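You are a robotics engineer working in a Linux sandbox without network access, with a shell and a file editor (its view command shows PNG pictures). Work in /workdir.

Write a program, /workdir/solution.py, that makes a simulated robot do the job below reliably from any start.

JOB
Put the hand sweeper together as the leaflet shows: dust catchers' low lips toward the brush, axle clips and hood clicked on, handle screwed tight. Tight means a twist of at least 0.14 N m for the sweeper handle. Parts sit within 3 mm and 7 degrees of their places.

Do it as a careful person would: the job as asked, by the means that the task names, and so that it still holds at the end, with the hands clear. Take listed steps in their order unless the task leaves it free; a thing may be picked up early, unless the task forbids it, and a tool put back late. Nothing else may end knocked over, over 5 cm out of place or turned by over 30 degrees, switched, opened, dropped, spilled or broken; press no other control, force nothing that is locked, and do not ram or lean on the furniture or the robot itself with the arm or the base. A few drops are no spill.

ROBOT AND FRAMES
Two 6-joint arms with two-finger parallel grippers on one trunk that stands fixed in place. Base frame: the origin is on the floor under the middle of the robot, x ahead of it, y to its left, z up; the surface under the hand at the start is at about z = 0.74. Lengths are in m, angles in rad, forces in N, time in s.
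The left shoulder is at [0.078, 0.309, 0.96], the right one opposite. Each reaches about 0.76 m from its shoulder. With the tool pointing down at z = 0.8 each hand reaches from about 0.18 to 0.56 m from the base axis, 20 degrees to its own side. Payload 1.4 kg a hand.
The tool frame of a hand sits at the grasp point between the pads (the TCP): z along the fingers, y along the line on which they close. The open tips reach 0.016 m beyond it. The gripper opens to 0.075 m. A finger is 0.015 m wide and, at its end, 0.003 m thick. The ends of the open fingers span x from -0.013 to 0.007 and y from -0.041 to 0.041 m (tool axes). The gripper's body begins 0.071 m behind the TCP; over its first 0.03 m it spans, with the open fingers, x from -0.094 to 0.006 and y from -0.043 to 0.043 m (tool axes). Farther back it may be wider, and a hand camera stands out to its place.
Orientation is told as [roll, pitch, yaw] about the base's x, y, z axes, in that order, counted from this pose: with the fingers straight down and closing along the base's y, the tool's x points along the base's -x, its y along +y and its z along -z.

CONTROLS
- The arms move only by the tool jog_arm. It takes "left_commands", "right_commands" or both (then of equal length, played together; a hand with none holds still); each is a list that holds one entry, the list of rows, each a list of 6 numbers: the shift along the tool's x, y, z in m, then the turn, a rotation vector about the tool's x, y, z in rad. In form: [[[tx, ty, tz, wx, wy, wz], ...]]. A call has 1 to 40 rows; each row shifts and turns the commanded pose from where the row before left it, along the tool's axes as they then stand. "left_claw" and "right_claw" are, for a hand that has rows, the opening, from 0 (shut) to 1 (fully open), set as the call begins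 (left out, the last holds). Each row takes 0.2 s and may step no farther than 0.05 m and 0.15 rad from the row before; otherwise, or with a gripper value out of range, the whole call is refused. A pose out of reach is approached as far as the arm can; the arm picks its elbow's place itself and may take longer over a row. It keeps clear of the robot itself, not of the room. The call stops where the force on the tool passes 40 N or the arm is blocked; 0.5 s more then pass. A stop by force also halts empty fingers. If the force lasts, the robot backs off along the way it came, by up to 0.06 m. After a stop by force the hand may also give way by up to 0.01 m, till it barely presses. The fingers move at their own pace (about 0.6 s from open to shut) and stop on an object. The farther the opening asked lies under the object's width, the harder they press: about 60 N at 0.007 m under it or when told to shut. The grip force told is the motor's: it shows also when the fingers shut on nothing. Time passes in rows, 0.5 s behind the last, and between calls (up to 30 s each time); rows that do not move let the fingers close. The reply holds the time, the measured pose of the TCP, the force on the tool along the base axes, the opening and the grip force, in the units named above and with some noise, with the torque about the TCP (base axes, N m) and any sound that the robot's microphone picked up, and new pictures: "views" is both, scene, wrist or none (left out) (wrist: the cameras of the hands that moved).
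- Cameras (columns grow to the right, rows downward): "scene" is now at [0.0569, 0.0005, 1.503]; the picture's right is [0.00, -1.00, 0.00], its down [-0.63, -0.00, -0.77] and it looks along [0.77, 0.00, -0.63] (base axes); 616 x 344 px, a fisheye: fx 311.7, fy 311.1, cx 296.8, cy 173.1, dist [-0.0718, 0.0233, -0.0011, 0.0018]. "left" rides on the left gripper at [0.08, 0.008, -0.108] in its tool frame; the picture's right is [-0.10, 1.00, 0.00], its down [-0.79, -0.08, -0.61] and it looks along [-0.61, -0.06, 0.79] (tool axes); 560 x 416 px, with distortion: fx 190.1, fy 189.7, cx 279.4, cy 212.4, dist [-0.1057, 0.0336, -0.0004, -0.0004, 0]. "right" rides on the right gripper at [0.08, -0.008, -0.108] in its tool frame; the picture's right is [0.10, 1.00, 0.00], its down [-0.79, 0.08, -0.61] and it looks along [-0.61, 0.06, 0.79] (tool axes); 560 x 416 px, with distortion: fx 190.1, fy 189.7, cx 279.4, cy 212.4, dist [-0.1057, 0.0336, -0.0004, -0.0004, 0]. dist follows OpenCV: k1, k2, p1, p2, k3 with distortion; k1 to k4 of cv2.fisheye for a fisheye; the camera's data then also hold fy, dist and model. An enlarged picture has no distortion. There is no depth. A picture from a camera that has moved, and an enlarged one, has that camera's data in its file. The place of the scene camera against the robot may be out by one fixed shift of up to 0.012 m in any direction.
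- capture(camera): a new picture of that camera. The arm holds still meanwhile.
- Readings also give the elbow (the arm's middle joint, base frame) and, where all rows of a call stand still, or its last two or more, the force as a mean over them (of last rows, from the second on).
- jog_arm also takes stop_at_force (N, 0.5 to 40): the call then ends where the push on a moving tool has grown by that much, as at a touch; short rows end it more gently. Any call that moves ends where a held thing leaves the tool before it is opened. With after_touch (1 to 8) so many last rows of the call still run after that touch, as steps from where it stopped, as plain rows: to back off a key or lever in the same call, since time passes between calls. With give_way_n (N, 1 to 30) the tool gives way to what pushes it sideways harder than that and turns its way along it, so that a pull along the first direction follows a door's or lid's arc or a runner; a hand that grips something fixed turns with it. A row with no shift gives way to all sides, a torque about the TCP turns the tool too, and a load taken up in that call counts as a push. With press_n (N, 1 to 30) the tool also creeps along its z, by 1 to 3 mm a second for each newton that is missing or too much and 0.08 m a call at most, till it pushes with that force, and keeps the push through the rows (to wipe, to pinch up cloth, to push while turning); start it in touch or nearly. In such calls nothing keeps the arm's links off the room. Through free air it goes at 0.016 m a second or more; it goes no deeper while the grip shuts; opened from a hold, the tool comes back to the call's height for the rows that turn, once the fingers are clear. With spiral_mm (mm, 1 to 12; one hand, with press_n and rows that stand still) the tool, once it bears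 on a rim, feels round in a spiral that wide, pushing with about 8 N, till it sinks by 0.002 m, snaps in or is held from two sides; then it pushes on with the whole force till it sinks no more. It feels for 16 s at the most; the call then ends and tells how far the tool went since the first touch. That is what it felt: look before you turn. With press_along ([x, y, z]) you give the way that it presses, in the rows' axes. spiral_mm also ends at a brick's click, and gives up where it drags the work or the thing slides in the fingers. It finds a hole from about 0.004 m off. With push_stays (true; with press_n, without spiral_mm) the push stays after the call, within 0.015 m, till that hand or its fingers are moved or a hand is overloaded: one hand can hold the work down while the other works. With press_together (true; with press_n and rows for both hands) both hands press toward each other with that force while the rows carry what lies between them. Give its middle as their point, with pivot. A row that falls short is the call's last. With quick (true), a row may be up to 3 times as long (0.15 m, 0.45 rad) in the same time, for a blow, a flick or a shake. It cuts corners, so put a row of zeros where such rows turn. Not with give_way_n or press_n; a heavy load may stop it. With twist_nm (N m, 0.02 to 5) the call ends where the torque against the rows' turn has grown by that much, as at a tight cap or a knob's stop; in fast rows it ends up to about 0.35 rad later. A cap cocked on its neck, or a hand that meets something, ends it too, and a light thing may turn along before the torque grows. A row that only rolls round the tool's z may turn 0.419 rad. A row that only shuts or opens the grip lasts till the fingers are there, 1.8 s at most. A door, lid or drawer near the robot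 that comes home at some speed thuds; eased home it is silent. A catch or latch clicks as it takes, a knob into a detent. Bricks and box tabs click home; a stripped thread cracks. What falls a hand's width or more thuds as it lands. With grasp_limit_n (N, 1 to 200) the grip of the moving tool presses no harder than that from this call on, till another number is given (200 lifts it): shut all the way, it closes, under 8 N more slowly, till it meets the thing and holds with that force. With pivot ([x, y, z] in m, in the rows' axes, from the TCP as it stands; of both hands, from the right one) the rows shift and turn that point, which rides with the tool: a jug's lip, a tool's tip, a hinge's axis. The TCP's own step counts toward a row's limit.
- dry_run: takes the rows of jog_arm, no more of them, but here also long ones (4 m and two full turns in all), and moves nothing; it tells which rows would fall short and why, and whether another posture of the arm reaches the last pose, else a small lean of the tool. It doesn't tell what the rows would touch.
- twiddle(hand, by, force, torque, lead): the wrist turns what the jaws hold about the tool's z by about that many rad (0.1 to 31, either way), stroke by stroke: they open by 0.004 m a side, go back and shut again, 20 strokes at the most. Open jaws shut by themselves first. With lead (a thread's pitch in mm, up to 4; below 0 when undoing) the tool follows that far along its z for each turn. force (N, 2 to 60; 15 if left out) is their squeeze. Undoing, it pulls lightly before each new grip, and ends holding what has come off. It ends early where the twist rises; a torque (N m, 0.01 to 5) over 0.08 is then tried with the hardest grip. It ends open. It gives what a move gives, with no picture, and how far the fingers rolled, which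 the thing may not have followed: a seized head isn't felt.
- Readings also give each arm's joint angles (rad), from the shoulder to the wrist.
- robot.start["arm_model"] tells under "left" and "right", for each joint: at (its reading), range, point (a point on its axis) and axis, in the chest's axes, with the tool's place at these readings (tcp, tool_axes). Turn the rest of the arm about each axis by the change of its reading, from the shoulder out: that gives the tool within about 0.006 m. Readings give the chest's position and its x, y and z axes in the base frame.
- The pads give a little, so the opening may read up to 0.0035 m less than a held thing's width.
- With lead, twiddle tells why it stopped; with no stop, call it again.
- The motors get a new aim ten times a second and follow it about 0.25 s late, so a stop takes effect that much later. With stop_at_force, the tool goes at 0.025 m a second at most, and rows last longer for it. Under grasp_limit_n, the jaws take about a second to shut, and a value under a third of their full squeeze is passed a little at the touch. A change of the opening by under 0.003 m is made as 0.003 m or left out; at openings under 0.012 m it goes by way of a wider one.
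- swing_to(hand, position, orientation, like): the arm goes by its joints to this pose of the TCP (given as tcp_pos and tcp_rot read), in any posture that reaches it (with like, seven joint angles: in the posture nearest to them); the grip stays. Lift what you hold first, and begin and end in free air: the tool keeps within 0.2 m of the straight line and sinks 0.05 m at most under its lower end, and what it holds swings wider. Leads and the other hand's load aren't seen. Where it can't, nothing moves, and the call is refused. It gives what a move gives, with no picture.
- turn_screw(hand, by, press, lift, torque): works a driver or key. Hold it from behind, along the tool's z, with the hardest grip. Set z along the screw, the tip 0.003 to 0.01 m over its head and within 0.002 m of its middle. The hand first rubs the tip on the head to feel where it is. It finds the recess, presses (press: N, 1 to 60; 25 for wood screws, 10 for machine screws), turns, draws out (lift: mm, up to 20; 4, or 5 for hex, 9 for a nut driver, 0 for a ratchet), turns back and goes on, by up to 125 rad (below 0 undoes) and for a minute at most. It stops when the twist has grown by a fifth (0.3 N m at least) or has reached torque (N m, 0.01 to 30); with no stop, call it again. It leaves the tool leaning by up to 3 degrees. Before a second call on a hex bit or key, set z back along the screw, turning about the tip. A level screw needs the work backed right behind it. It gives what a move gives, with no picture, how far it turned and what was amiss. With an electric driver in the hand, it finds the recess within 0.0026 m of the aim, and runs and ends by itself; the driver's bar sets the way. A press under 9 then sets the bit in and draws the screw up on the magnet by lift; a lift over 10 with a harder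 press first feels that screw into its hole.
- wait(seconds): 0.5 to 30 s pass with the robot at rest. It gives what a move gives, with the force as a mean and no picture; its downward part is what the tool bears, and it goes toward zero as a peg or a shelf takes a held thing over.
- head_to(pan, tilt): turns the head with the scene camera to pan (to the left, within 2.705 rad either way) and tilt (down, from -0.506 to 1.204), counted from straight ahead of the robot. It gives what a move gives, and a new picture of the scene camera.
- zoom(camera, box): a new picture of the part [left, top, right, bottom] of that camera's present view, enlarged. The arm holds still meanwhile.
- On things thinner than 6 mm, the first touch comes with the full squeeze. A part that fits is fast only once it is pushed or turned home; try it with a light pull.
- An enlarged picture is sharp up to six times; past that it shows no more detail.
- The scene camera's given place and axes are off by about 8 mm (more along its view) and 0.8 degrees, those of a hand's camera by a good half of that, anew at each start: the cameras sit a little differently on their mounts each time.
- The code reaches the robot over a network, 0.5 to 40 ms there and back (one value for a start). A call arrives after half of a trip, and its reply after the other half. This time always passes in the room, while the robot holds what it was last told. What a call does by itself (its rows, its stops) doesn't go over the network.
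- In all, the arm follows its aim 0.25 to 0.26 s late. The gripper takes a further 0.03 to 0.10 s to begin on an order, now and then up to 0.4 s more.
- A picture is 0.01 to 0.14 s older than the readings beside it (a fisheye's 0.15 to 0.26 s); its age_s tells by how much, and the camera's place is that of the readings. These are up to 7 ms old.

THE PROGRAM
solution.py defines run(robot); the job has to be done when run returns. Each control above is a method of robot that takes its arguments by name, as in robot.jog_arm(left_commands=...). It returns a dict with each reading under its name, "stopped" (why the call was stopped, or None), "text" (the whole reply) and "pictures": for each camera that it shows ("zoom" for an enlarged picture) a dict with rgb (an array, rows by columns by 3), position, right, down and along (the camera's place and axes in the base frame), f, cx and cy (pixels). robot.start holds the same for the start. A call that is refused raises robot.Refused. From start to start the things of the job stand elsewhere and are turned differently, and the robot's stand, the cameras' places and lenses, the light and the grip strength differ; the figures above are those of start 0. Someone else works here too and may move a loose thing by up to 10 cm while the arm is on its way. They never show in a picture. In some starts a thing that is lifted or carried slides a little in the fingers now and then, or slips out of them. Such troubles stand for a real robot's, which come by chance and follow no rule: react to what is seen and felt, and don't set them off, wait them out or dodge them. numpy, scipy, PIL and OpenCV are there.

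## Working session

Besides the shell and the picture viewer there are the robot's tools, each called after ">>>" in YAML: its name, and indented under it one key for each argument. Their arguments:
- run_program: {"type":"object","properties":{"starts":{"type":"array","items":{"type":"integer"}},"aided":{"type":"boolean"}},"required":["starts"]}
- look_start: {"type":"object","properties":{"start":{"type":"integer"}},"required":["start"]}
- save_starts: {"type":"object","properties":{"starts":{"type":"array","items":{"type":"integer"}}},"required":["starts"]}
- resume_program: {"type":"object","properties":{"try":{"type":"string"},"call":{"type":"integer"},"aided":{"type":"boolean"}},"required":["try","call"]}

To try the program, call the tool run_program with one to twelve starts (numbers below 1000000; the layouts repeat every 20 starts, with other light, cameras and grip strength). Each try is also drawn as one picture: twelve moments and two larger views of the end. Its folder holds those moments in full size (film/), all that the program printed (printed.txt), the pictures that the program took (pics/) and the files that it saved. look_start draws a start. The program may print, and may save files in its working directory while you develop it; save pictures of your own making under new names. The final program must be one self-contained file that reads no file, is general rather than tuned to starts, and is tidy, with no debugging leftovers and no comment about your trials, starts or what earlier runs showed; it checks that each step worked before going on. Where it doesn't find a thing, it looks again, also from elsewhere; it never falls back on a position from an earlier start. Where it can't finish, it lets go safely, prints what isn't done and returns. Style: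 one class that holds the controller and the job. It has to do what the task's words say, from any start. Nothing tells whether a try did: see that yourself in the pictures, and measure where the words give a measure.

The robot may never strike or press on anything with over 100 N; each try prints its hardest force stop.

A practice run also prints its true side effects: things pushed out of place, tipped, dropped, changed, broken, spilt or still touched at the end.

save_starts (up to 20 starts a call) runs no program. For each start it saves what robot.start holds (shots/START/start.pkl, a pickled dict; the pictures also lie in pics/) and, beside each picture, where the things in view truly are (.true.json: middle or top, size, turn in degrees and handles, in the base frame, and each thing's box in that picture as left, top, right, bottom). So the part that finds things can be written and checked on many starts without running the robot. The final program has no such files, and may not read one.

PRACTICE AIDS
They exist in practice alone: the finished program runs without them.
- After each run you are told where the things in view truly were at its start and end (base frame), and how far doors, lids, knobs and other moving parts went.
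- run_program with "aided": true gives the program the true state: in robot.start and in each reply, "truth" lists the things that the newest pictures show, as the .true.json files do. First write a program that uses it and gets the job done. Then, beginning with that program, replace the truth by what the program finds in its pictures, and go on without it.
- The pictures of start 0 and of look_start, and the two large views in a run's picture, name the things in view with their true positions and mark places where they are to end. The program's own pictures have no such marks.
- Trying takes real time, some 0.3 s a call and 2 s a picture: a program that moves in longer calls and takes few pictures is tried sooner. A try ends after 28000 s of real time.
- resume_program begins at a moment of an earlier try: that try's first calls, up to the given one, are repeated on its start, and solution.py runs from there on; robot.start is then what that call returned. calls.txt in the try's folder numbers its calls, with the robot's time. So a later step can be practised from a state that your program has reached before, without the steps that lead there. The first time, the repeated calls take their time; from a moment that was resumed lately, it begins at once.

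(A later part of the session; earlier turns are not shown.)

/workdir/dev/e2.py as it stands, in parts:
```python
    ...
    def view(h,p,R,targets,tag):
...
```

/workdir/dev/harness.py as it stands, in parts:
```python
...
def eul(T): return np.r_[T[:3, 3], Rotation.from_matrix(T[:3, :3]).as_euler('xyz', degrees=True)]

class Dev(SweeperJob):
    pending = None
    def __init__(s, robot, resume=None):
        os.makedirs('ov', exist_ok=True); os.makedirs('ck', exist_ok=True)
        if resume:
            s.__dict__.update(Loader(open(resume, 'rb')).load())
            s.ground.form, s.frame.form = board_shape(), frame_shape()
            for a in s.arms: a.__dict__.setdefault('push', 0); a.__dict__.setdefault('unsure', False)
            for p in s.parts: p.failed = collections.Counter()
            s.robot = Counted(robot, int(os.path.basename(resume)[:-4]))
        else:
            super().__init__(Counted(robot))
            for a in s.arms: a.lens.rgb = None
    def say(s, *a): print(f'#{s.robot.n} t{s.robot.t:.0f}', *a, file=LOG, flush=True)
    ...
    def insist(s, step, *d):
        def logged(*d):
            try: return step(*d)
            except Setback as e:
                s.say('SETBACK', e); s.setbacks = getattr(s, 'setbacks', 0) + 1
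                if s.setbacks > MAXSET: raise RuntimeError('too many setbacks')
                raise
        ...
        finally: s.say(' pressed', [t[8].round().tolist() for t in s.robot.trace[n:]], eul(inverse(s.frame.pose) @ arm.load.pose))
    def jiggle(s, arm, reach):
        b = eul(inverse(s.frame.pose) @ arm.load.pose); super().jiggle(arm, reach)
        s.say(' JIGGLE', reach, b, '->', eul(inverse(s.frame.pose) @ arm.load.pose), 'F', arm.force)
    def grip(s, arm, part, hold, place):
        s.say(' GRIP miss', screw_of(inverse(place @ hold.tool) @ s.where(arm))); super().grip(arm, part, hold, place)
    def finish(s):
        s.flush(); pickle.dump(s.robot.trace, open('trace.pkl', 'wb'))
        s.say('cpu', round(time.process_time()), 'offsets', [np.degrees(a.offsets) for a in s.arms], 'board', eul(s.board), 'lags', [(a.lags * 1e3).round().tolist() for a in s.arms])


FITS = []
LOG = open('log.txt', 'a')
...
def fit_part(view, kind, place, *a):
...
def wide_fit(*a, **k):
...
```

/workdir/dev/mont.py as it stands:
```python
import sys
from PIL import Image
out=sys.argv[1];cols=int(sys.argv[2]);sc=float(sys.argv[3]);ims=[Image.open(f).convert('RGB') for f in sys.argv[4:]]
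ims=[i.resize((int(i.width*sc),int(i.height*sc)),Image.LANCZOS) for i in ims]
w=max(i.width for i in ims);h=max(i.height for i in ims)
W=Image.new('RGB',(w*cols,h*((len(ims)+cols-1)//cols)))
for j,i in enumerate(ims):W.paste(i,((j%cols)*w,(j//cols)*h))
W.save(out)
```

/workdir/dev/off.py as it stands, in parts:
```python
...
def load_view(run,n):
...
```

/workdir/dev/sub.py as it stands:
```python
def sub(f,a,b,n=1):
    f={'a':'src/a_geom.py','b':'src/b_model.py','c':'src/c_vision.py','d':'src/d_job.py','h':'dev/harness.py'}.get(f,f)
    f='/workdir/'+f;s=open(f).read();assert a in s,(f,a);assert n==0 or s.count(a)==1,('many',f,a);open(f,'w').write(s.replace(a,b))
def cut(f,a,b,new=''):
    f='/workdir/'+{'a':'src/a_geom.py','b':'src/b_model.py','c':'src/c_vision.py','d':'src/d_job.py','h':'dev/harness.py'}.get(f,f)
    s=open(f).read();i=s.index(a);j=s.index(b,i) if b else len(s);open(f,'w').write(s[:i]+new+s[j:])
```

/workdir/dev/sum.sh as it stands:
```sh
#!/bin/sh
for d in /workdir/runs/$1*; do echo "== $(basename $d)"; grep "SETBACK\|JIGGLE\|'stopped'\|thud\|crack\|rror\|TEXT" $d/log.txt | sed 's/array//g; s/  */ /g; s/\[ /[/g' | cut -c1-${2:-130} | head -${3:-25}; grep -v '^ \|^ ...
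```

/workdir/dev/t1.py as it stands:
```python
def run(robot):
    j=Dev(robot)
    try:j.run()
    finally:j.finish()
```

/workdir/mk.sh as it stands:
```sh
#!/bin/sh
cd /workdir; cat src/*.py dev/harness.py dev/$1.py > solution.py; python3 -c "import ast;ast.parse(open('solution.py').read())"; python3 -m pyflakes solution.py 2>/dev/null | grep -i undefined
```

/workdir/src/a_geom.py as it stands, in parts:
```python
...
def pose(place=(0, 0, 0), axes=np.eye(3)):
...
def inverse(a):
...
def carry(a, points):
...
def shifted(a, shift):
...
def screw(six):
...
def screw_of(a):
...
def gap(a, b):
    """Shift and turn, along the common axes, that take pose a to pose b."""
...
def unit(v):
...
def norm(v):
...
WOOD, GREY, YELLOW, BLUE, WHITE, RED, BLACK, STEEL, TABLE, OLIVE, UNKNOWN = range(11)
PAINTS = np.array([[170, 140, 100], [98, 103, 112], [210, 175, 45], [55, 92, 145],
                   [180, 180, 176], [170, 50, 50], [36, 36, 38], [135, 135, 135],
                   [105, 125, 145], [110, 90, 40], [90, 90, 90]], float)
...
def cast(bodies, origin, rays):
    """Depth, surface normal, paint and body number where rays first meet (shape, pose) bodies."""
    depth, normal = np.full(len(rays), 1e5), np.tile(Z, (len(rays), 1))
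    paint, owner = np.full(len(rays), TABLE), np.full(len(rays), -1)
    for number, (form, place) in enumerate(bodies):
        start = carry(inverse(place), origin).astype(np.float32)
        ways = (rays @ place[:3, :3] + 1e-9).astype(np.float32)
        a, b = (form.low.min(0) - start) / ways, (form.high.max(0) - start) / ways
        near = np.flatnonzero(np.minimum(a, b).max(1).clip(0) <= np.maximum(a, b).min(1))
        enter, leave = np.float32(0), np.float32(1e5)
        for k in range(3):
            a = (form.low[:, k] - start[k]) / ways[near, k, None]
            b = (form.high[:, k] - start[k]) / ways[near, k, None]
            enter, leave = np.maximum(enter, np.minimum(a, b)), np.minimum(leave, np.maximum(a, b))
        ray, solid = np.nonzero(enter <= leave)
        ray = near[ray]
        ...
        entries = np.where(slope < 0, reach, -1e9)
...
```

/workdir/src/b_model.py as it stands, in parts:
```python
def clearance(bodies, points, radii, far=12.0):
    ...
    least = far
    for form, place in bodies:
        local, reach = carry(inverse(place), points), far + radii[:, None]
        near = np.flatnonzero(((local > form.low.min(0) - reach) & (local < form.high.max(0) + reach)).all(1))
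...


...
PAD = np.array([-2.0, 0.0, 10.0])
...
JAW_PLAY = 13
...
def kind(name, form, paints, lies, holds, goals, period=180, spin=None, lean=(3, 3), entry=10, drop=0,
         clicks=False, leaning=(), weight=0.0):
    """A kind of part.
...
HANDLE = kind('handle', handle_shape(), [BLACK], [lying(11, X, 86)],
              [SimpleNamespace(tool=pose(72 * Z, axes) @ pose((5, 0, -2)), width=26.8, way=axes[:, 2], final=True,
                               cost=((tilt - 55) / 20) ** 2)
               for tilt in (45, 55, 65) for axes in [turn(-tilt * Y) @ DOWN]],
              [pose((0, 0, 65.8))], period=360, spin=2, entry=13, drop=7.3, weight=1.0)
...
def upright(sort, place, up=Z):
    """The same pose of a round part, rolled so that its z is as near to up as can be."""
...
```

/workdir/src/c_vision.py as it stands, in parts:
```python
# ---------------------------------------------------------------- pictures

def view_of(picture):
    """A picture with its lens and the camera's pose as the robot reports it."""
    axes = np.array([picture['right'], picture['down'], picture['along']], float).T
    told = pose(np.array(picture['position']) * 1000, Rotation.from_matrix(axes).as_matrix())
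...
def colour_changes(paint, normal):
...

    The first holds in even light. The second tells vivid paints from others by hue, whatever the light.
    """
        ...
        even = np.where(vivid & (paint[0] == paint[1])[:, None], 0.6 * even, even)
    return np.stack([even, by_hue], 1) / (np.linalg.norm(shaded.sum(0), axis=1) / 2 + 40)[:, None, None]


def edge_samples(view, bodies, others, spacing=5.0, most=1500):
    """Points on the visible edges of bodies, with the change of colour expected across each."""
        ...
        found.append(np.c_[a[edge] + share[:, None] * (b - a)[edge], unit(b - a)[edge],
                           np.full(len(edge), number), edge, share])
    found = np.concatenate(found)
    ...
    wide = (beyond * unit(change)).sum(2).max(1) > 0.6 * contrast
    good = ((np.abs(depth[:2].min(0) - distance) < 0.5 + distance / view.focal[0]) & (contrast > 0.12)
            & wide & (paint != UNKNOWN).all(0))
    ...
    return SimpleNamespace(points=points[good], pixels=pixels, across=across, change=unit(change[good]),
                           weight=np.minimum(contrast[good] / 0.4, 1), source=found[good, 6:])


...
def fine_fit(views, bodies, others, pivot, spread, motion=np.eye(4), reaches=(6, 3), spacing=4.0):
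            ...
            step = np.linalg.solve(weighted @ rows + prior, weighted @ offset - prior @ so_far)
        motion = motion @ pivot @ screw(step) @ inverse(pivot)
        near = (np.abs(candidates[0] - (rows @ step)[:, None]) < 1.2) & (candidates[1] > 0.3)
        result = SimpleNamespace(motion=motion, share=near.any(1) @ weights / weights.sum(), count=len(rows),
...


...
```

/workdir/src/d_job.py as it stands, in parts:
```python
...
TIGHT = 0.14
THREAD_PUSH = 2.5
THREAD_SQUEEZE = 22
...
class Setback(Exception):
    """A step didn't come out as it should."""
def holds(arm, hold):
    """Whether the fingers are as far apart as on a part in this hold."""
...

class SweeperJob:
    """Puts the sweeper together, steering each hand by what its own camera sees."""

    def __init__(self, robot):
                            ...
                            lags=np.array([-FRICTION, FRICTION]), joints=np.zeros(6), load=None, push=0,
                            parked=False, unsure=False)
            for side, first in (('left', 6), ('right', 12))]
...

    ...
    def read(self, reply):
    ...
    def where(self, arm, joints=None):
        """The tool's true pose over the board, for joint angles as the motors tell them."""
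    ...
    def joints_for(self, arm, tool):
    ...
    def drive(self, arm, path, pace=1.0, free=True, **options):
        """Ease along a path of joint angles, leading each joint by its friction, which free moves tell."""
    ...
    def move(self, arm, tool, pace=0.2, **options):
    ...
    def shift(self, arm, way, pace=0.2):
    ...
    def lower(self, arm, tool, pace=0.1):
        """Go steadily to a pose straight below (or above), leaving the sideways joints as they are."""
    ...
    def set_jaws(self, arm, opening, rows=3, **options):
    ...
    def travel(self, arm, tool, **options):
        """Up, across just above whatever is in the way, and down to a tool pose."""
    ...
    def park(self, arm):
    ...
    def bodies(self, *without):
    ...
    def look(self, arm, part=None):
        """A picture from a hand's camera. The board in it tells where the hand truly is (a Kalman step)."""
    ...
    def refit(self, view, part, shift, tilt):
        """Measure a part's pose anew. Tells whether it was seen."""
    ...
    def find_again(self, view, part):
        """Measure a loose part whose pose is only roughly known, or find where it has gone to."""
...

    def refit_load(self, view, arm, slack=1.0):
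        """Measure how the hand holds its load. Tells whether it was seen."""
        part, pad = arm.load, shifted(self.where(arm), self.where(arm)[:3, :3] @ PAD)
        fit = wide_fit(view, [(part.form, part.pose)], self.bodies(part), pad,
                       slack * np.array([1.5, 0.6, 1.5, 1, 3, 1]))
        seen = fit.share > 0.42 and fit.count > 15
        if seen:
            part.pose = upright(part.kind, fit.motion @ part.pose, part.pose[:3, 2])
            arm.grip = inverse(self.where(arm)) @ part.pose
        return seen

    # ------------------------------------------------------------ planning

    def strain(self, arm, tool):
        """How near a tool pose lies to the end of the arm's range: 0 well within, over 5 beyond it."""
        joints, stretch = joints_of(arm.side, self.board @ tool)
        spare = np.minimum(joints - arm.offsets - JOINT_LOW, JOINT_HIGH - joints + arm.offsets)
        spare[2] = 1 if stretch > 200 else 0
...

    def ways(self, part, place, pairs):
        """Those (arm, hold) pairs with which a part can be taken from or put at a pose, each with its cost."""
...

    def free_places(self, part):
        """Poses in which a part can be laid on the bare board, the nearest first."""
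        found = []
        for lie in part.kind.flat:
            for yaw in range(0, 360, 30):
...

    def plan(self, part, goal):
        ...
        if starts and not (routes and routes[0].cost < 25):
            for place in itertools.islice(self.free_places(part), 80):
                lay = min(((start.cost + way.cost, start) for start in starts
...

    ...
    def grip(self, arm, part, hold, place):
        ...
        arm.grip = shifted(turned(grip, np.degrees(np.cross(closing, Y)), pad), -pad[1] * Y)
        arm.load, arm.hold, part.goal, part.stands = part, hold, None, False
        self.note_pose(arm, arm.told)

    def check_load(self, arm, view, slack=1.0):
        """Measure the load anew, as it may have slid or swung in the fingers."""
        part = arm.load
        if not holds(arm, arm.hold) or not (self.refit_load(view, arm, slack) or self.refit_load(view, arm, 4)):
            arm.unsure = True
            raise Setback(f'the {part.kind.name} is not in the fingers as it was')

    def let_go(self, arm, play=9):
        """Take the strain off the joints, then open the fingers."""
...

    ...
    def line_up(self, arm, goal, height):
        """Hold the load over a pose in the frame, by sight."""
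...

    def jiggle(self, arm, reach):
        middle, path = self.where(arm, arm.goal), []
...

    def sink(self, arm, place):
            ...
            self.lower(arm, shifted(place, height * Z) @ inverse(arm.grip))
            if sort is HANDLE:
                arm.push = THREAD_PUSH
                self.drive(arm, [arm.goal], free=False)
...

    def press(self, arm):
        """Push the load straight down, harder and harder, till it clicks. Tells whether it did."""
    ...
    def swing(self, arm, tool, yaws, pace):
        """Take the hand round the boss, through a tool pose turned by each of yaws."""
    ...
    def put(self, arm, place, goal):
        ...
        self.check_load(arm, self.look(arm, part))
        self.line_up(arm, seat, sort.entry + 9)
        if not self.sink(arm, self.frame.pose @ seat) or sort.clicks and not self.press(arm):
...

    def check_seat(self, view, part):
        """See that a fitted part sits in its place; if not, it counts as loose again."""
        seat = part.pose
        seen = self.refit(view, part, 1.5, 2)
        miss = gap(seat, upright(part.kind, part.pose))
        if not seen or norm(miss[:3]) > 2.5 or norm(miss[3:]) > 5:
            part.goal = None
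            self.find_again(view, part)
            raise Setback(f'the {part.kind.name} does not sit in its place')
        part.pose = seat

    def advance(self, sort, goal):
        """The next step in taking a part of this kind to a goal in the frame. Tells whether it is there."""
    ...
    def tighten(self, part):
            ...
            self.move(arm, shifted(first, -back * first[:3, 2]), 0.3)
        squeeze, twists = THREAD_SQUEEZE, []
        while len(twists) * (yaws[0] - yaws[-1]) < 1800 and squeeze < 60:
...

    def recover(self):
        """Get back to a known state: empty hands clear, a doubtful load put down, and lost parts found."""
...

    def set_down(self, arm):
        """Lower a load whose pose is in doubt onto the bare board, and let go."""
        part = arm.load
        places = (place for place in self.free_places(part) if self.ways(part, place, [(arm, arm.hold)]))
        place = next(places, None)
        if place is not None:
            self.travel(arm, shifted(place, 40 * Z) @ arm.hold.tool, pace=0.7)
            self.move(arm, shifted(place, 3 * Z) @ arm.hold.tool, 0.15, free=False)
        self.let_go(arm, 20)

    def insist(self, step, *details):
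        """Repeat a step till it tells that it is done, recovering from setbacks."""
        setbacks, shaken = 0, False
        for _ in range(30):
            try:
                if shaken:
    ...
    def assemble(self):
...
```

```bash
cd /workdir && cat > /tmp/p.py <<'E'
exec(open('/workdir/dev/sub.py').read())
# smooth edges, steel
sub('c',"""                           np.full(len(edge), number), edge, share])""","""                           np.where(form.smooth[edge], FACET, 0.5)])""")
sub('c',"    for number, (form, place) in enumerate(bodies):\n        a, b = carry(place, form.edges[:, 0])","    for form, place in bodies:\n        a, b = carry(place, form.edges[:, 0])")
sub('c',"< 0.5 + distance / view.focal[0])","< found[:, 6] + distance / view.focal[0])")
sub('c',"""weight=np.minimum(contrast[good] / 0.4, 1), source=found[good, 6:])""","""weight=np.minimum(contrast[good] / 0.4, 1))""")
sub('c',"""    return np.stack([even, by_hue], 1)""","""    shiny = (paint == STEEL) & (paint[::-1] == TABLE)
    by_hue = np.where(shiny.any(0)[:, None], np.where(shiny[1], 1, -1)[:, None] * (1.3 * PAINTS[STEEL] - PAINTS[TABLE]), by_hue)
    return np.stack([even, by_hue], 1)""")
sub('c',"""tells vivid paints from others by hue, whatever the light.""","""tells vivid paints from others by hue, whatever the light,
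    and lets steel gleam before whatever lies beyond the board.""")
sub('c',"# ---------------------------------------------------------------- pictures\n","# ---------------------------------------------------------------- pictures\n\nFACET = 4.5\n\n")
# load fit
cut('d',"    def refit_load(","    # ------------------------------------------------------------ planning",'''    def refit_load(self, view, arm, slack=1.0):
        """Measure how the hand holds its load, which may have slid or swung between the pads."""
        part, pad, best = arm.load, shifted(self.where(arm), self.where(arm)[:3, :3] @ PAD), None
        for wide in (slack, 4):
            spread = np.minimum(wide * np.array([1.5, 0.6, 1.5, 1, 3, 1]), [9, 1, 9, 1.5, 20, 1.5])
            fit = wide_fit(view, [(part.form, part.pose)], self.bodies(part), pad, spread)
            if not best or fit.share > best.share + 0.08:
                best = fit
            if best.share > 0.62:
                break
        seen = best.share > 0.38 and best.count > 15
        if seen:
            part.pose = upright(part.kind, best.motion @ part.pose, part.pose[:3, 2])
            arm.grip = inverse(self.where(arm)) @ part.pose
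        return seen

''')
cut('d',"    def check_load(","    def let_go(",'''    def check_load(self, arm, view, slack=1.0):
        """See and feel that the load is still there."""
        arm.unseen = 0 if holds(arm, arm.hold) and self.refit_load(view, arm, slack) else arm.unseen + 1
        if not holds(arm, arm.hold) or arm.unseen > 2:
            arm.unsure = True
            raise Setback(f'the {arm.load.kind.name} is not in the fingers as it was')

''')
sub('d',"parked=False, unsure=False)","parked=False, unsure=False, unseen=0)")
sub('d',"arm.load, arm.hold, part.goal, part.stands = part, hold, None, False","arm.load, arm.hold, arm.unseen, part.goal, part.stands = part, hold, 0, None, False")
# sink
cut('d',"    def jiggle(","    def press(",'''    def jiggle(self, arm):
        middle, path = self.where(arm, arm.goal), []
        for way in (Y, -Y, X, -X):
            path += [self.joints_for(arm, shifted(middle, 2 * way)), arm.goal]
        self.drive(arm, path, 0.06, free=False)

    def sink(self, arm, place):
        """Lower the load into the frame in stages, jiggling it where it catches. Tells whether it got there."""
        sort = arm.load.kind
        self.lower(arm, shifted(place, (sort.entry - 1) * Z) @ inverse(arm.grip))
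        place = shifted(place, np.clip(place[:3, 3] - arm.load.pose[:3, 3], -1.5, 1.5) * [0.8, 0.8, 0])
        for height in [*np.arange(sort.entry - 8, sort.drop + 2, -11), sort.drop - 3]:
            self.lower(arm, shifted(place, height * Z) @ inverse(arm.grip))
            if sort is HANDLE:
                arm.push = THREAD_PUSH
                self.drive(arm, [arm.goal], free=False)
            deep_enough = place[2, 3] + max(height + 3.5, sort.drop + 2.5)
            if arm.load.pose[2, 3] > deep_enough:
                self.jiggle(arm)
                if arm.load.pose[2, 3] > deep_enough:
                    return False
        return holds(arm, arm.hold)

''')
cut('d',"        self.line_up(arm, seat, sort.entry + 9)","        if sort is HANDLE:\n            self.swing(arm, self.where",'''        for aside in np.array([0 * X, 0 * X, X, -X, Y, -Y]) * 1.3:
            self.line_up(arm, shifted(seat, aside), sort.entry + 10)
            if self.sink(arm, self.frame.pose @ shifted(seat, aside)) and (not sort.clicks or self.press(arm)):
                break
            arm.push = 0
            self.lower(arm, shifted(self.frame.pose @ seat, (sort.entry + 20) * Z) @ inverse(arm.grip), 0.2)
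        else:
            arm.unsure = True
            raise Setback(f'the {sort.name} catches on the frame')
''')
cut('d',"    def check_seat(","    def advance(",'''    def check_seat(self, view, part):
        """See that a fitted part sits in its place; if not, it counts as loose again."""
        near, far = (fit_part(view, part.kind, part.pose, self.bodies(part), *spread) for spread in ((0.7, 1), (4, 6)))
        best = far if far.share > near.share + 0.12 else near
        if best.share < 0.3 or not sits(part.kind, best.pose, part.pose):
            seat, goal, part.pose, part.goal = part.pose, part.goal, best.pose, None
            self.find_again(view, part)
            if not sits(part.kind, part.pose, seat):
                raise Setback(f'the {part.kind.name} does not sit in its place')
            part.pose, part.goal = seat, goal

''')
sub('d',"class SweeperJob:",'''def sits(sort, place, seat):
    """Whether a part in this pose lies in a seat, any way round that looks the same."""
    misses = (gap(seat, upright(sort, place @ twin)) for twin in sort.twins)
    return any(norm(miss[:3]) < 2.7 and norm(miss[3:]) < 6 for miss in misses)


class SweeperJob:''')
cut('d',"        squeeze, twists = THREAD_SQUEEZE, []","    def recover(",'''        squeeze, stiff = THREAD_SQUEEZE, 0
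        for _ in range(1800 // (yaws[0] - yaws[-1])):
            self.set_jaws(arm, 0, 1, grasp_limit_n=squeeze)
            if not holds(arm, arm.hold):
                raise Setback('the fingers missed the handle')
            arm.push = THREAD_PUSH
            self.swing(arm, tool, yaws[1:], 0.9)
            twist = arm.twist
            self.let_go(arm, JAW_PLAY)
            seen = self.refit(self.look(arm, part), part, (0.5, 0.5, 2), 0.5)
            height = (inverse(self.frame.pose @ part.goal) @ part.pose)[2, 3]
            stiff = stiff + 1 if twist > TIGHT + FREE_TWIST else 0
            if twist > 2 * TIGHT + FREE_TWIST and (height < 1.2 if seen else stiff > 1):
                self.shift(arm, -55 * self.where(arm)[:3, 2], 0.4)
                return True
            if stiff or seen and height < 0.3:
                squeeze = min(squeeze + 7, THREAD_SQUEEZE + 14)
            self.swing(arm, tool, yaws[-2::-1], 1.2)
        raise Setback('the handle does not come tight')

''')
sub('d',"THREAD_PUSH = 2.5","FREE_TWIST = 0.07\nTHREAD_PUSH = 2.5")
cut('d',"    def set_down(","    def insist(",'''    def set_down(self, arm):
        """Lower a load onto the bare board, as it would lie or else as it hangs, and let go."""
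        part, hold = arm.load, SimpleNamespace(**{**vars(arm.hold), 'tool': inverse(arm.grip)})
        hanging = shifted(pose(axes=part.pose[:3, :3]), -Z * (part.form.dots @ part.pose[2, :3]).min())
        for lies in (part.kind.flat, [hanging]):
            for place in self.free_places(part, lies):
                if self.ways(part, place, [(arm, hold)]):
                    self.travel(arm, shifted(place, 40 * Z) @ hold.tool, pace=0.7)
                    self.move(arm, place @ hold.tool, 0.15, free=False)
                    self.let_go(arm, 20)
                    self.shift(arm, 40 * Z)
                    return
        raise Setback(f'there is no place to put the {part.kind.name} down')

''')
sub('d',"def free_places(self, part):","def free_places(self, part, lies):")
sub('d',"        for lie in part.kind.flat:","        for lie in lies:")
sub('d',"itertools.islice(self.free_places(part), 80)","itertools.islice(self.free_places(part, sort.flat), 80)")
sub('h',"""    def jiggle(s, arm, reach):
        b = eul(inverse(s.frame.pose) @ arm.load.pose); super().jiggle(arm, reach)
        s.say(' JIGGLE', reach, b,""","""    def sink(s, arm, place):
        r = super().sink(arm, place)
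        if not r: s.say(' CAUGHT', arm.load.kind.name)
        return r
    def check_seat(s, view, part):
        FITS.clear()
        try: super().check_seat(view, part)
        finally: s.say('  seat', part.kind.name, FITS[:4])
    def jiggle(s, arm):
        b = eul(inverse(s.frame.pose) @ arm.load.pose); super().jiggle(arm)
        s.say(' JIGGLE', arm.load.kind.name, b,""")
sub('h',"a.__dict__.setdefault('unsure', False)","a.__dict__.setdefault('unsure', False); a.__dict__.setdefault('unseen', 0)")
sub('h',"raise RuntimeError('too many setbacks')","raise GiveUp()")
sub('h',"class Dev(SweeperJob):","class GiveUp(Exception): pass\n\n\nclass Dev(SweeperJob):")
sub('h',"    def finish(s):","""    def guarded(s, f):
        import traceback
        try: f()
        except GiveUp: print('gave up')
        except Exception: traceback.print_exc(file=LOG); print('CRASH', traceback.format_exc().split('\\n')[-2][:150])
        s.finish()
    def finish(s):""")
open('/workdir/dev/t1.py','w').write("def run(robot):\n    j=Dev(robot);j.guarded(j.run)\n")
open('/workdir/dev/go.sh','w').write('''#!/bin/sh
# go.sh run ck : continue the job from a checkpoint
cd /workdir; cat > dev/t2.py <<F
def run(robot):
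    j=Dev(robot,'/workdir/runs/$1/ck/$2.pkl');j.setbacks=0
    def f():
        ${3:-pass}
        j.assemble()
        for a in j.arms:j.park(a)
    j.guarded(f)
F
./mk.sh t2
''')
E
python3 /tmp/p.py && grep -n "source" src/*.py; sed -i 's/SETBACK\\|JIGGLE/SETBACK\\|CAUGHT\\|JIGGLE/' dev/sum.sh
cat > /tmp/a.py <<'E'
exec(open('/workdir/dev/off.py').read())
for run,n in (('027_start3',396),('027_start3',402),('027_start3',407)):
    v=load_view(run,n)
    B=[b for b in v.bodies if b[0] is not HANDLE.form];T=[T for k,T in v.parts if k=='handle'][0]
    pad=shifted(v.tools[1],v.tools[1][:3,:3]@PAD)
    for sp in ([3,1.2,3,2,6,2],[6,2.4,6,4,12,4]):
        f=wide_fit(v,[(HANDLE.form,T)],B,pad,np.array(sp));print(n,round(f.share,2),f.count,screw_of(inverse(v.tools[1])@f.motion@T))
for n in (386,388,394,430,436,442):
  try:
    v=load_view('027_start0',n)
  except Exception as e: continue
  B=[b for b in v.bodies if b[0] is not HANDLE.form];T=[T for k,T in v.parts if k=='handle'][0]
  f=fit_part(v,HANDLE,T,B,(0.5,0.5,2),0.5);print(n,round(f.share,2),f.count,eul(f.pose))
E
python3 /tmp/a.py; ls runs/027_start0/ov | grep jpg | sed -n '85,110p' | tr '\n' ' '
```

```text
396 0.89 70 [  51.02   -0.78   45.13    0.33 -127.71   -0.89]
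396 0.89 71 [  50.94   -0.7    45.25   -0.12 -127.78   -0.55]
402 0.83 71 [  50.77   -0.62   45.45    0.35 -127.94   -0.75]
402 0.84 70 [  50.77   -0.56   45.68    0.57 -127.62   -0.82]
407 0.86 71 [  50.76   -0.59   45.52    0.37 -127.93   -0.69]
407 0.86 71 [  50.7    -0.5    45.71    0.54 -127.85   -0.66]
388 0.91 118 [40.1  -0.56 72.64 -0.58  0.05 30.01]
394 0.81 16 [39.93  0.04 72.51 -0.41  0.11 30.01]
430 0.0 0 [39.84  0.27 70.74 -0.42  0.21 30.01]
436 0.0 0 [39.84  0.26 72.15 -0.38  0.21 30.01]
442 0.0 0 [39.84  0.27 72.15 -0.38  0.21 30.01]
0313.jpg 0315.jpg 0319.jpg 0321.jpg 0325.jpg 0328.jpg 0332.jpg 0348.jpg 0351.jpg 0353.jpg 0357.jpg 0359.jpg 0366.jpg 0377.jpg 0380.jpg 0382.jpg 0388.jpg 0394.jpg 0400.jpg 0406.jpg 0412.jpg 0418.jpg 0424.jpg 0430.jpg 0436.jpg 0442.jpg 
```

```bash
cd /workdir && python3 dev/mont.py /tmp/m.jpg 3 0.65 runs/027_start0/ov/0388.jpg runs/027_start0/ov/0394.jpg runs/027_start0/ov/0436.jpg; cat > /tmp/a.py <<'E'
exec(open('/workdir/dev/off.py').read())
for n in (388,394,436):
  v=load_view('027_start0',n)
  B=[b for b in v.bodies if b[0] is not HANDLE.form];T=[T for k,T in v.parts if k=='handle'][0]
  print(n,len(edge_samples(v,[(HANDLE.form,T)],B+v.hidden_by).points),len(edge_samples(v,[(HANDLE.form,T)],B).points),len(edge_samples(v,[(HANDLE.form,T)],v.hidden_by[:1]).points),len(edge_samples(v,[(HANDLE.form,T)],v.hidden_by[1:]).points),v.pose[:3,3], carry(inverse(v.tools[0]),v.pose[:3,3]))
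E
python3 /tmp/a.py
```

```text
388 95 119 102 126 [  0.64 128.22 152.69] [  80.19    5.69 -105.61]
394 102 120 108 126 [ -1.51 130.63 158.56] [  80.19    5.69 -105.61]
436 13 13 20 20 [ -4.39 131.47 157.02] [  80.19    5.69 -105.61]
```

View /tmp/m.jpg

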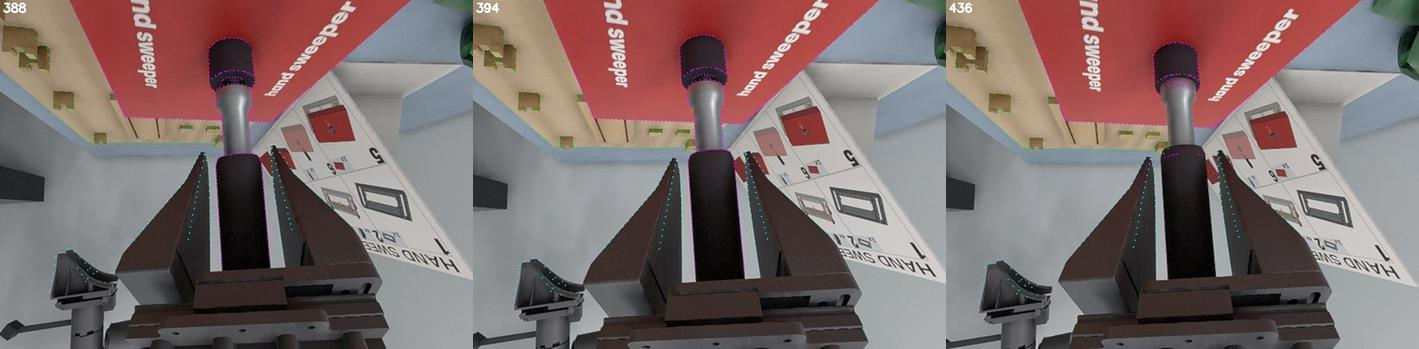

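```bash
cd /workdir && cat > /tmp/a.py <<'E'
exec(open('/workdir/dev/off.py').read())
v=load_view('027_start0',436)
T=[T for k,T in v.parts if k=='handle'][0];form=HANDLE.form;eye=v.pose[:3,3]
a,b=carry(T,form.edges[:,0]),carry(T,form.edges[:,1])
d=np.einsum('ekc,ec->ek', form.edges[:, 2:] @ T[:3, :3].T, eye - a);front=d>0
w=form.smooth&(front[:,0]!=front[:,1])
print(w.sum(),d[w].round(2).tolist())
p=(a[w]+b[w])/2;al=unit(b-a)[w];s=unit(p-eye);aside=unit(np.cross(s,al))/v.focal[0]
for k in (-1.5,-.1,.1,1.5):
    dep,n,paint,_=cast([(form,T)],eye,unit(s+k*aside));print(k,(dep-np.linalg.norm(p-eye,axis=1)).clip(-99,99).round(1),paint)
print(T, np.linalg.det(T[:3,:3]), np.linalg.det(v.pose[:3,:3]))
E
python3 /tmp/a.py
```

```text
16 [[18.75, -5.19], [-18.95, 6.93], [-31.85, 3.99], [22.41, -13.43], [-2.1, 33.15], [16.31, -19.53], [-25.0, 3.37], [18.75, -10.65], [-35.0, 0.85], [19.26, -16.58], [-13.65, 19.82], [3.83, -30.2], [-4.26, 30.99], [14.14, -21.69], [15.14, -12.52], [-27.49, 1.2]]
-1.5 [ 99.   -2.7 -12.4 -10.7  -3.5  99.   -5.6  99.   -4.8  99.   -4.2  99.   -3.4  99.   99.   -7. ] [8 6 7 7 7 8 7 8 7 8 6 8 6 8 8 6]
-0.1 [ 99.   -1.7 -12.  -11.2  -0.7  -0.3  -3.   -0.3  -2.6  -0.1  -1.   -0.9  -0.7  -0.5  -0.9  -4.3] [8 6 7 7 7 7 7 7 7 7 6 6 6 6 6 6]
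0.1 [ -0.6  99.  -11.9 -11.2  -0.2  -1.3  -0.8  -1.1  -2.2  -0.8  -0.3  -3.5  -0.3  -1.5  -1.8  -3.8] [6 8 7 7 7 7 7 7 7 7 6 6 6 6 6 6]
1.5 [ -2.4  99.  -11.5 -11.6  99.   -4.7  99.   -4.2  99.   -3.5  99.   -6.   99.   -4.6  -5.1  99. ] [6 8 7 7 8 7 8 7 8 7 8 6 8 6 6 8]
[[ 0.86 -0.5  -0.   39.84]
 [ 0.5   0.86  0.01  0.25]
 [-0.   -0.01  1.   71.5 ]
 [ 0.    0.    0.    1.  ]] 0.9937071263563154 1.0000000000000029
```

```bash
cd /workdir && cat > /tmp/p.py <<'E'
exec(open('/workdir/dev/sub.py').read())
sub('c',"        motion = motion @ pivot @ screw(step) @ inverse(pivot)\n","        motion = screw(screw_of(motion @ pivot @ screw(step) @ inverse(pivot)))\n")
E
python3 /tmp/p.py && ./mk.sh t1
```

```text
(no output)
```

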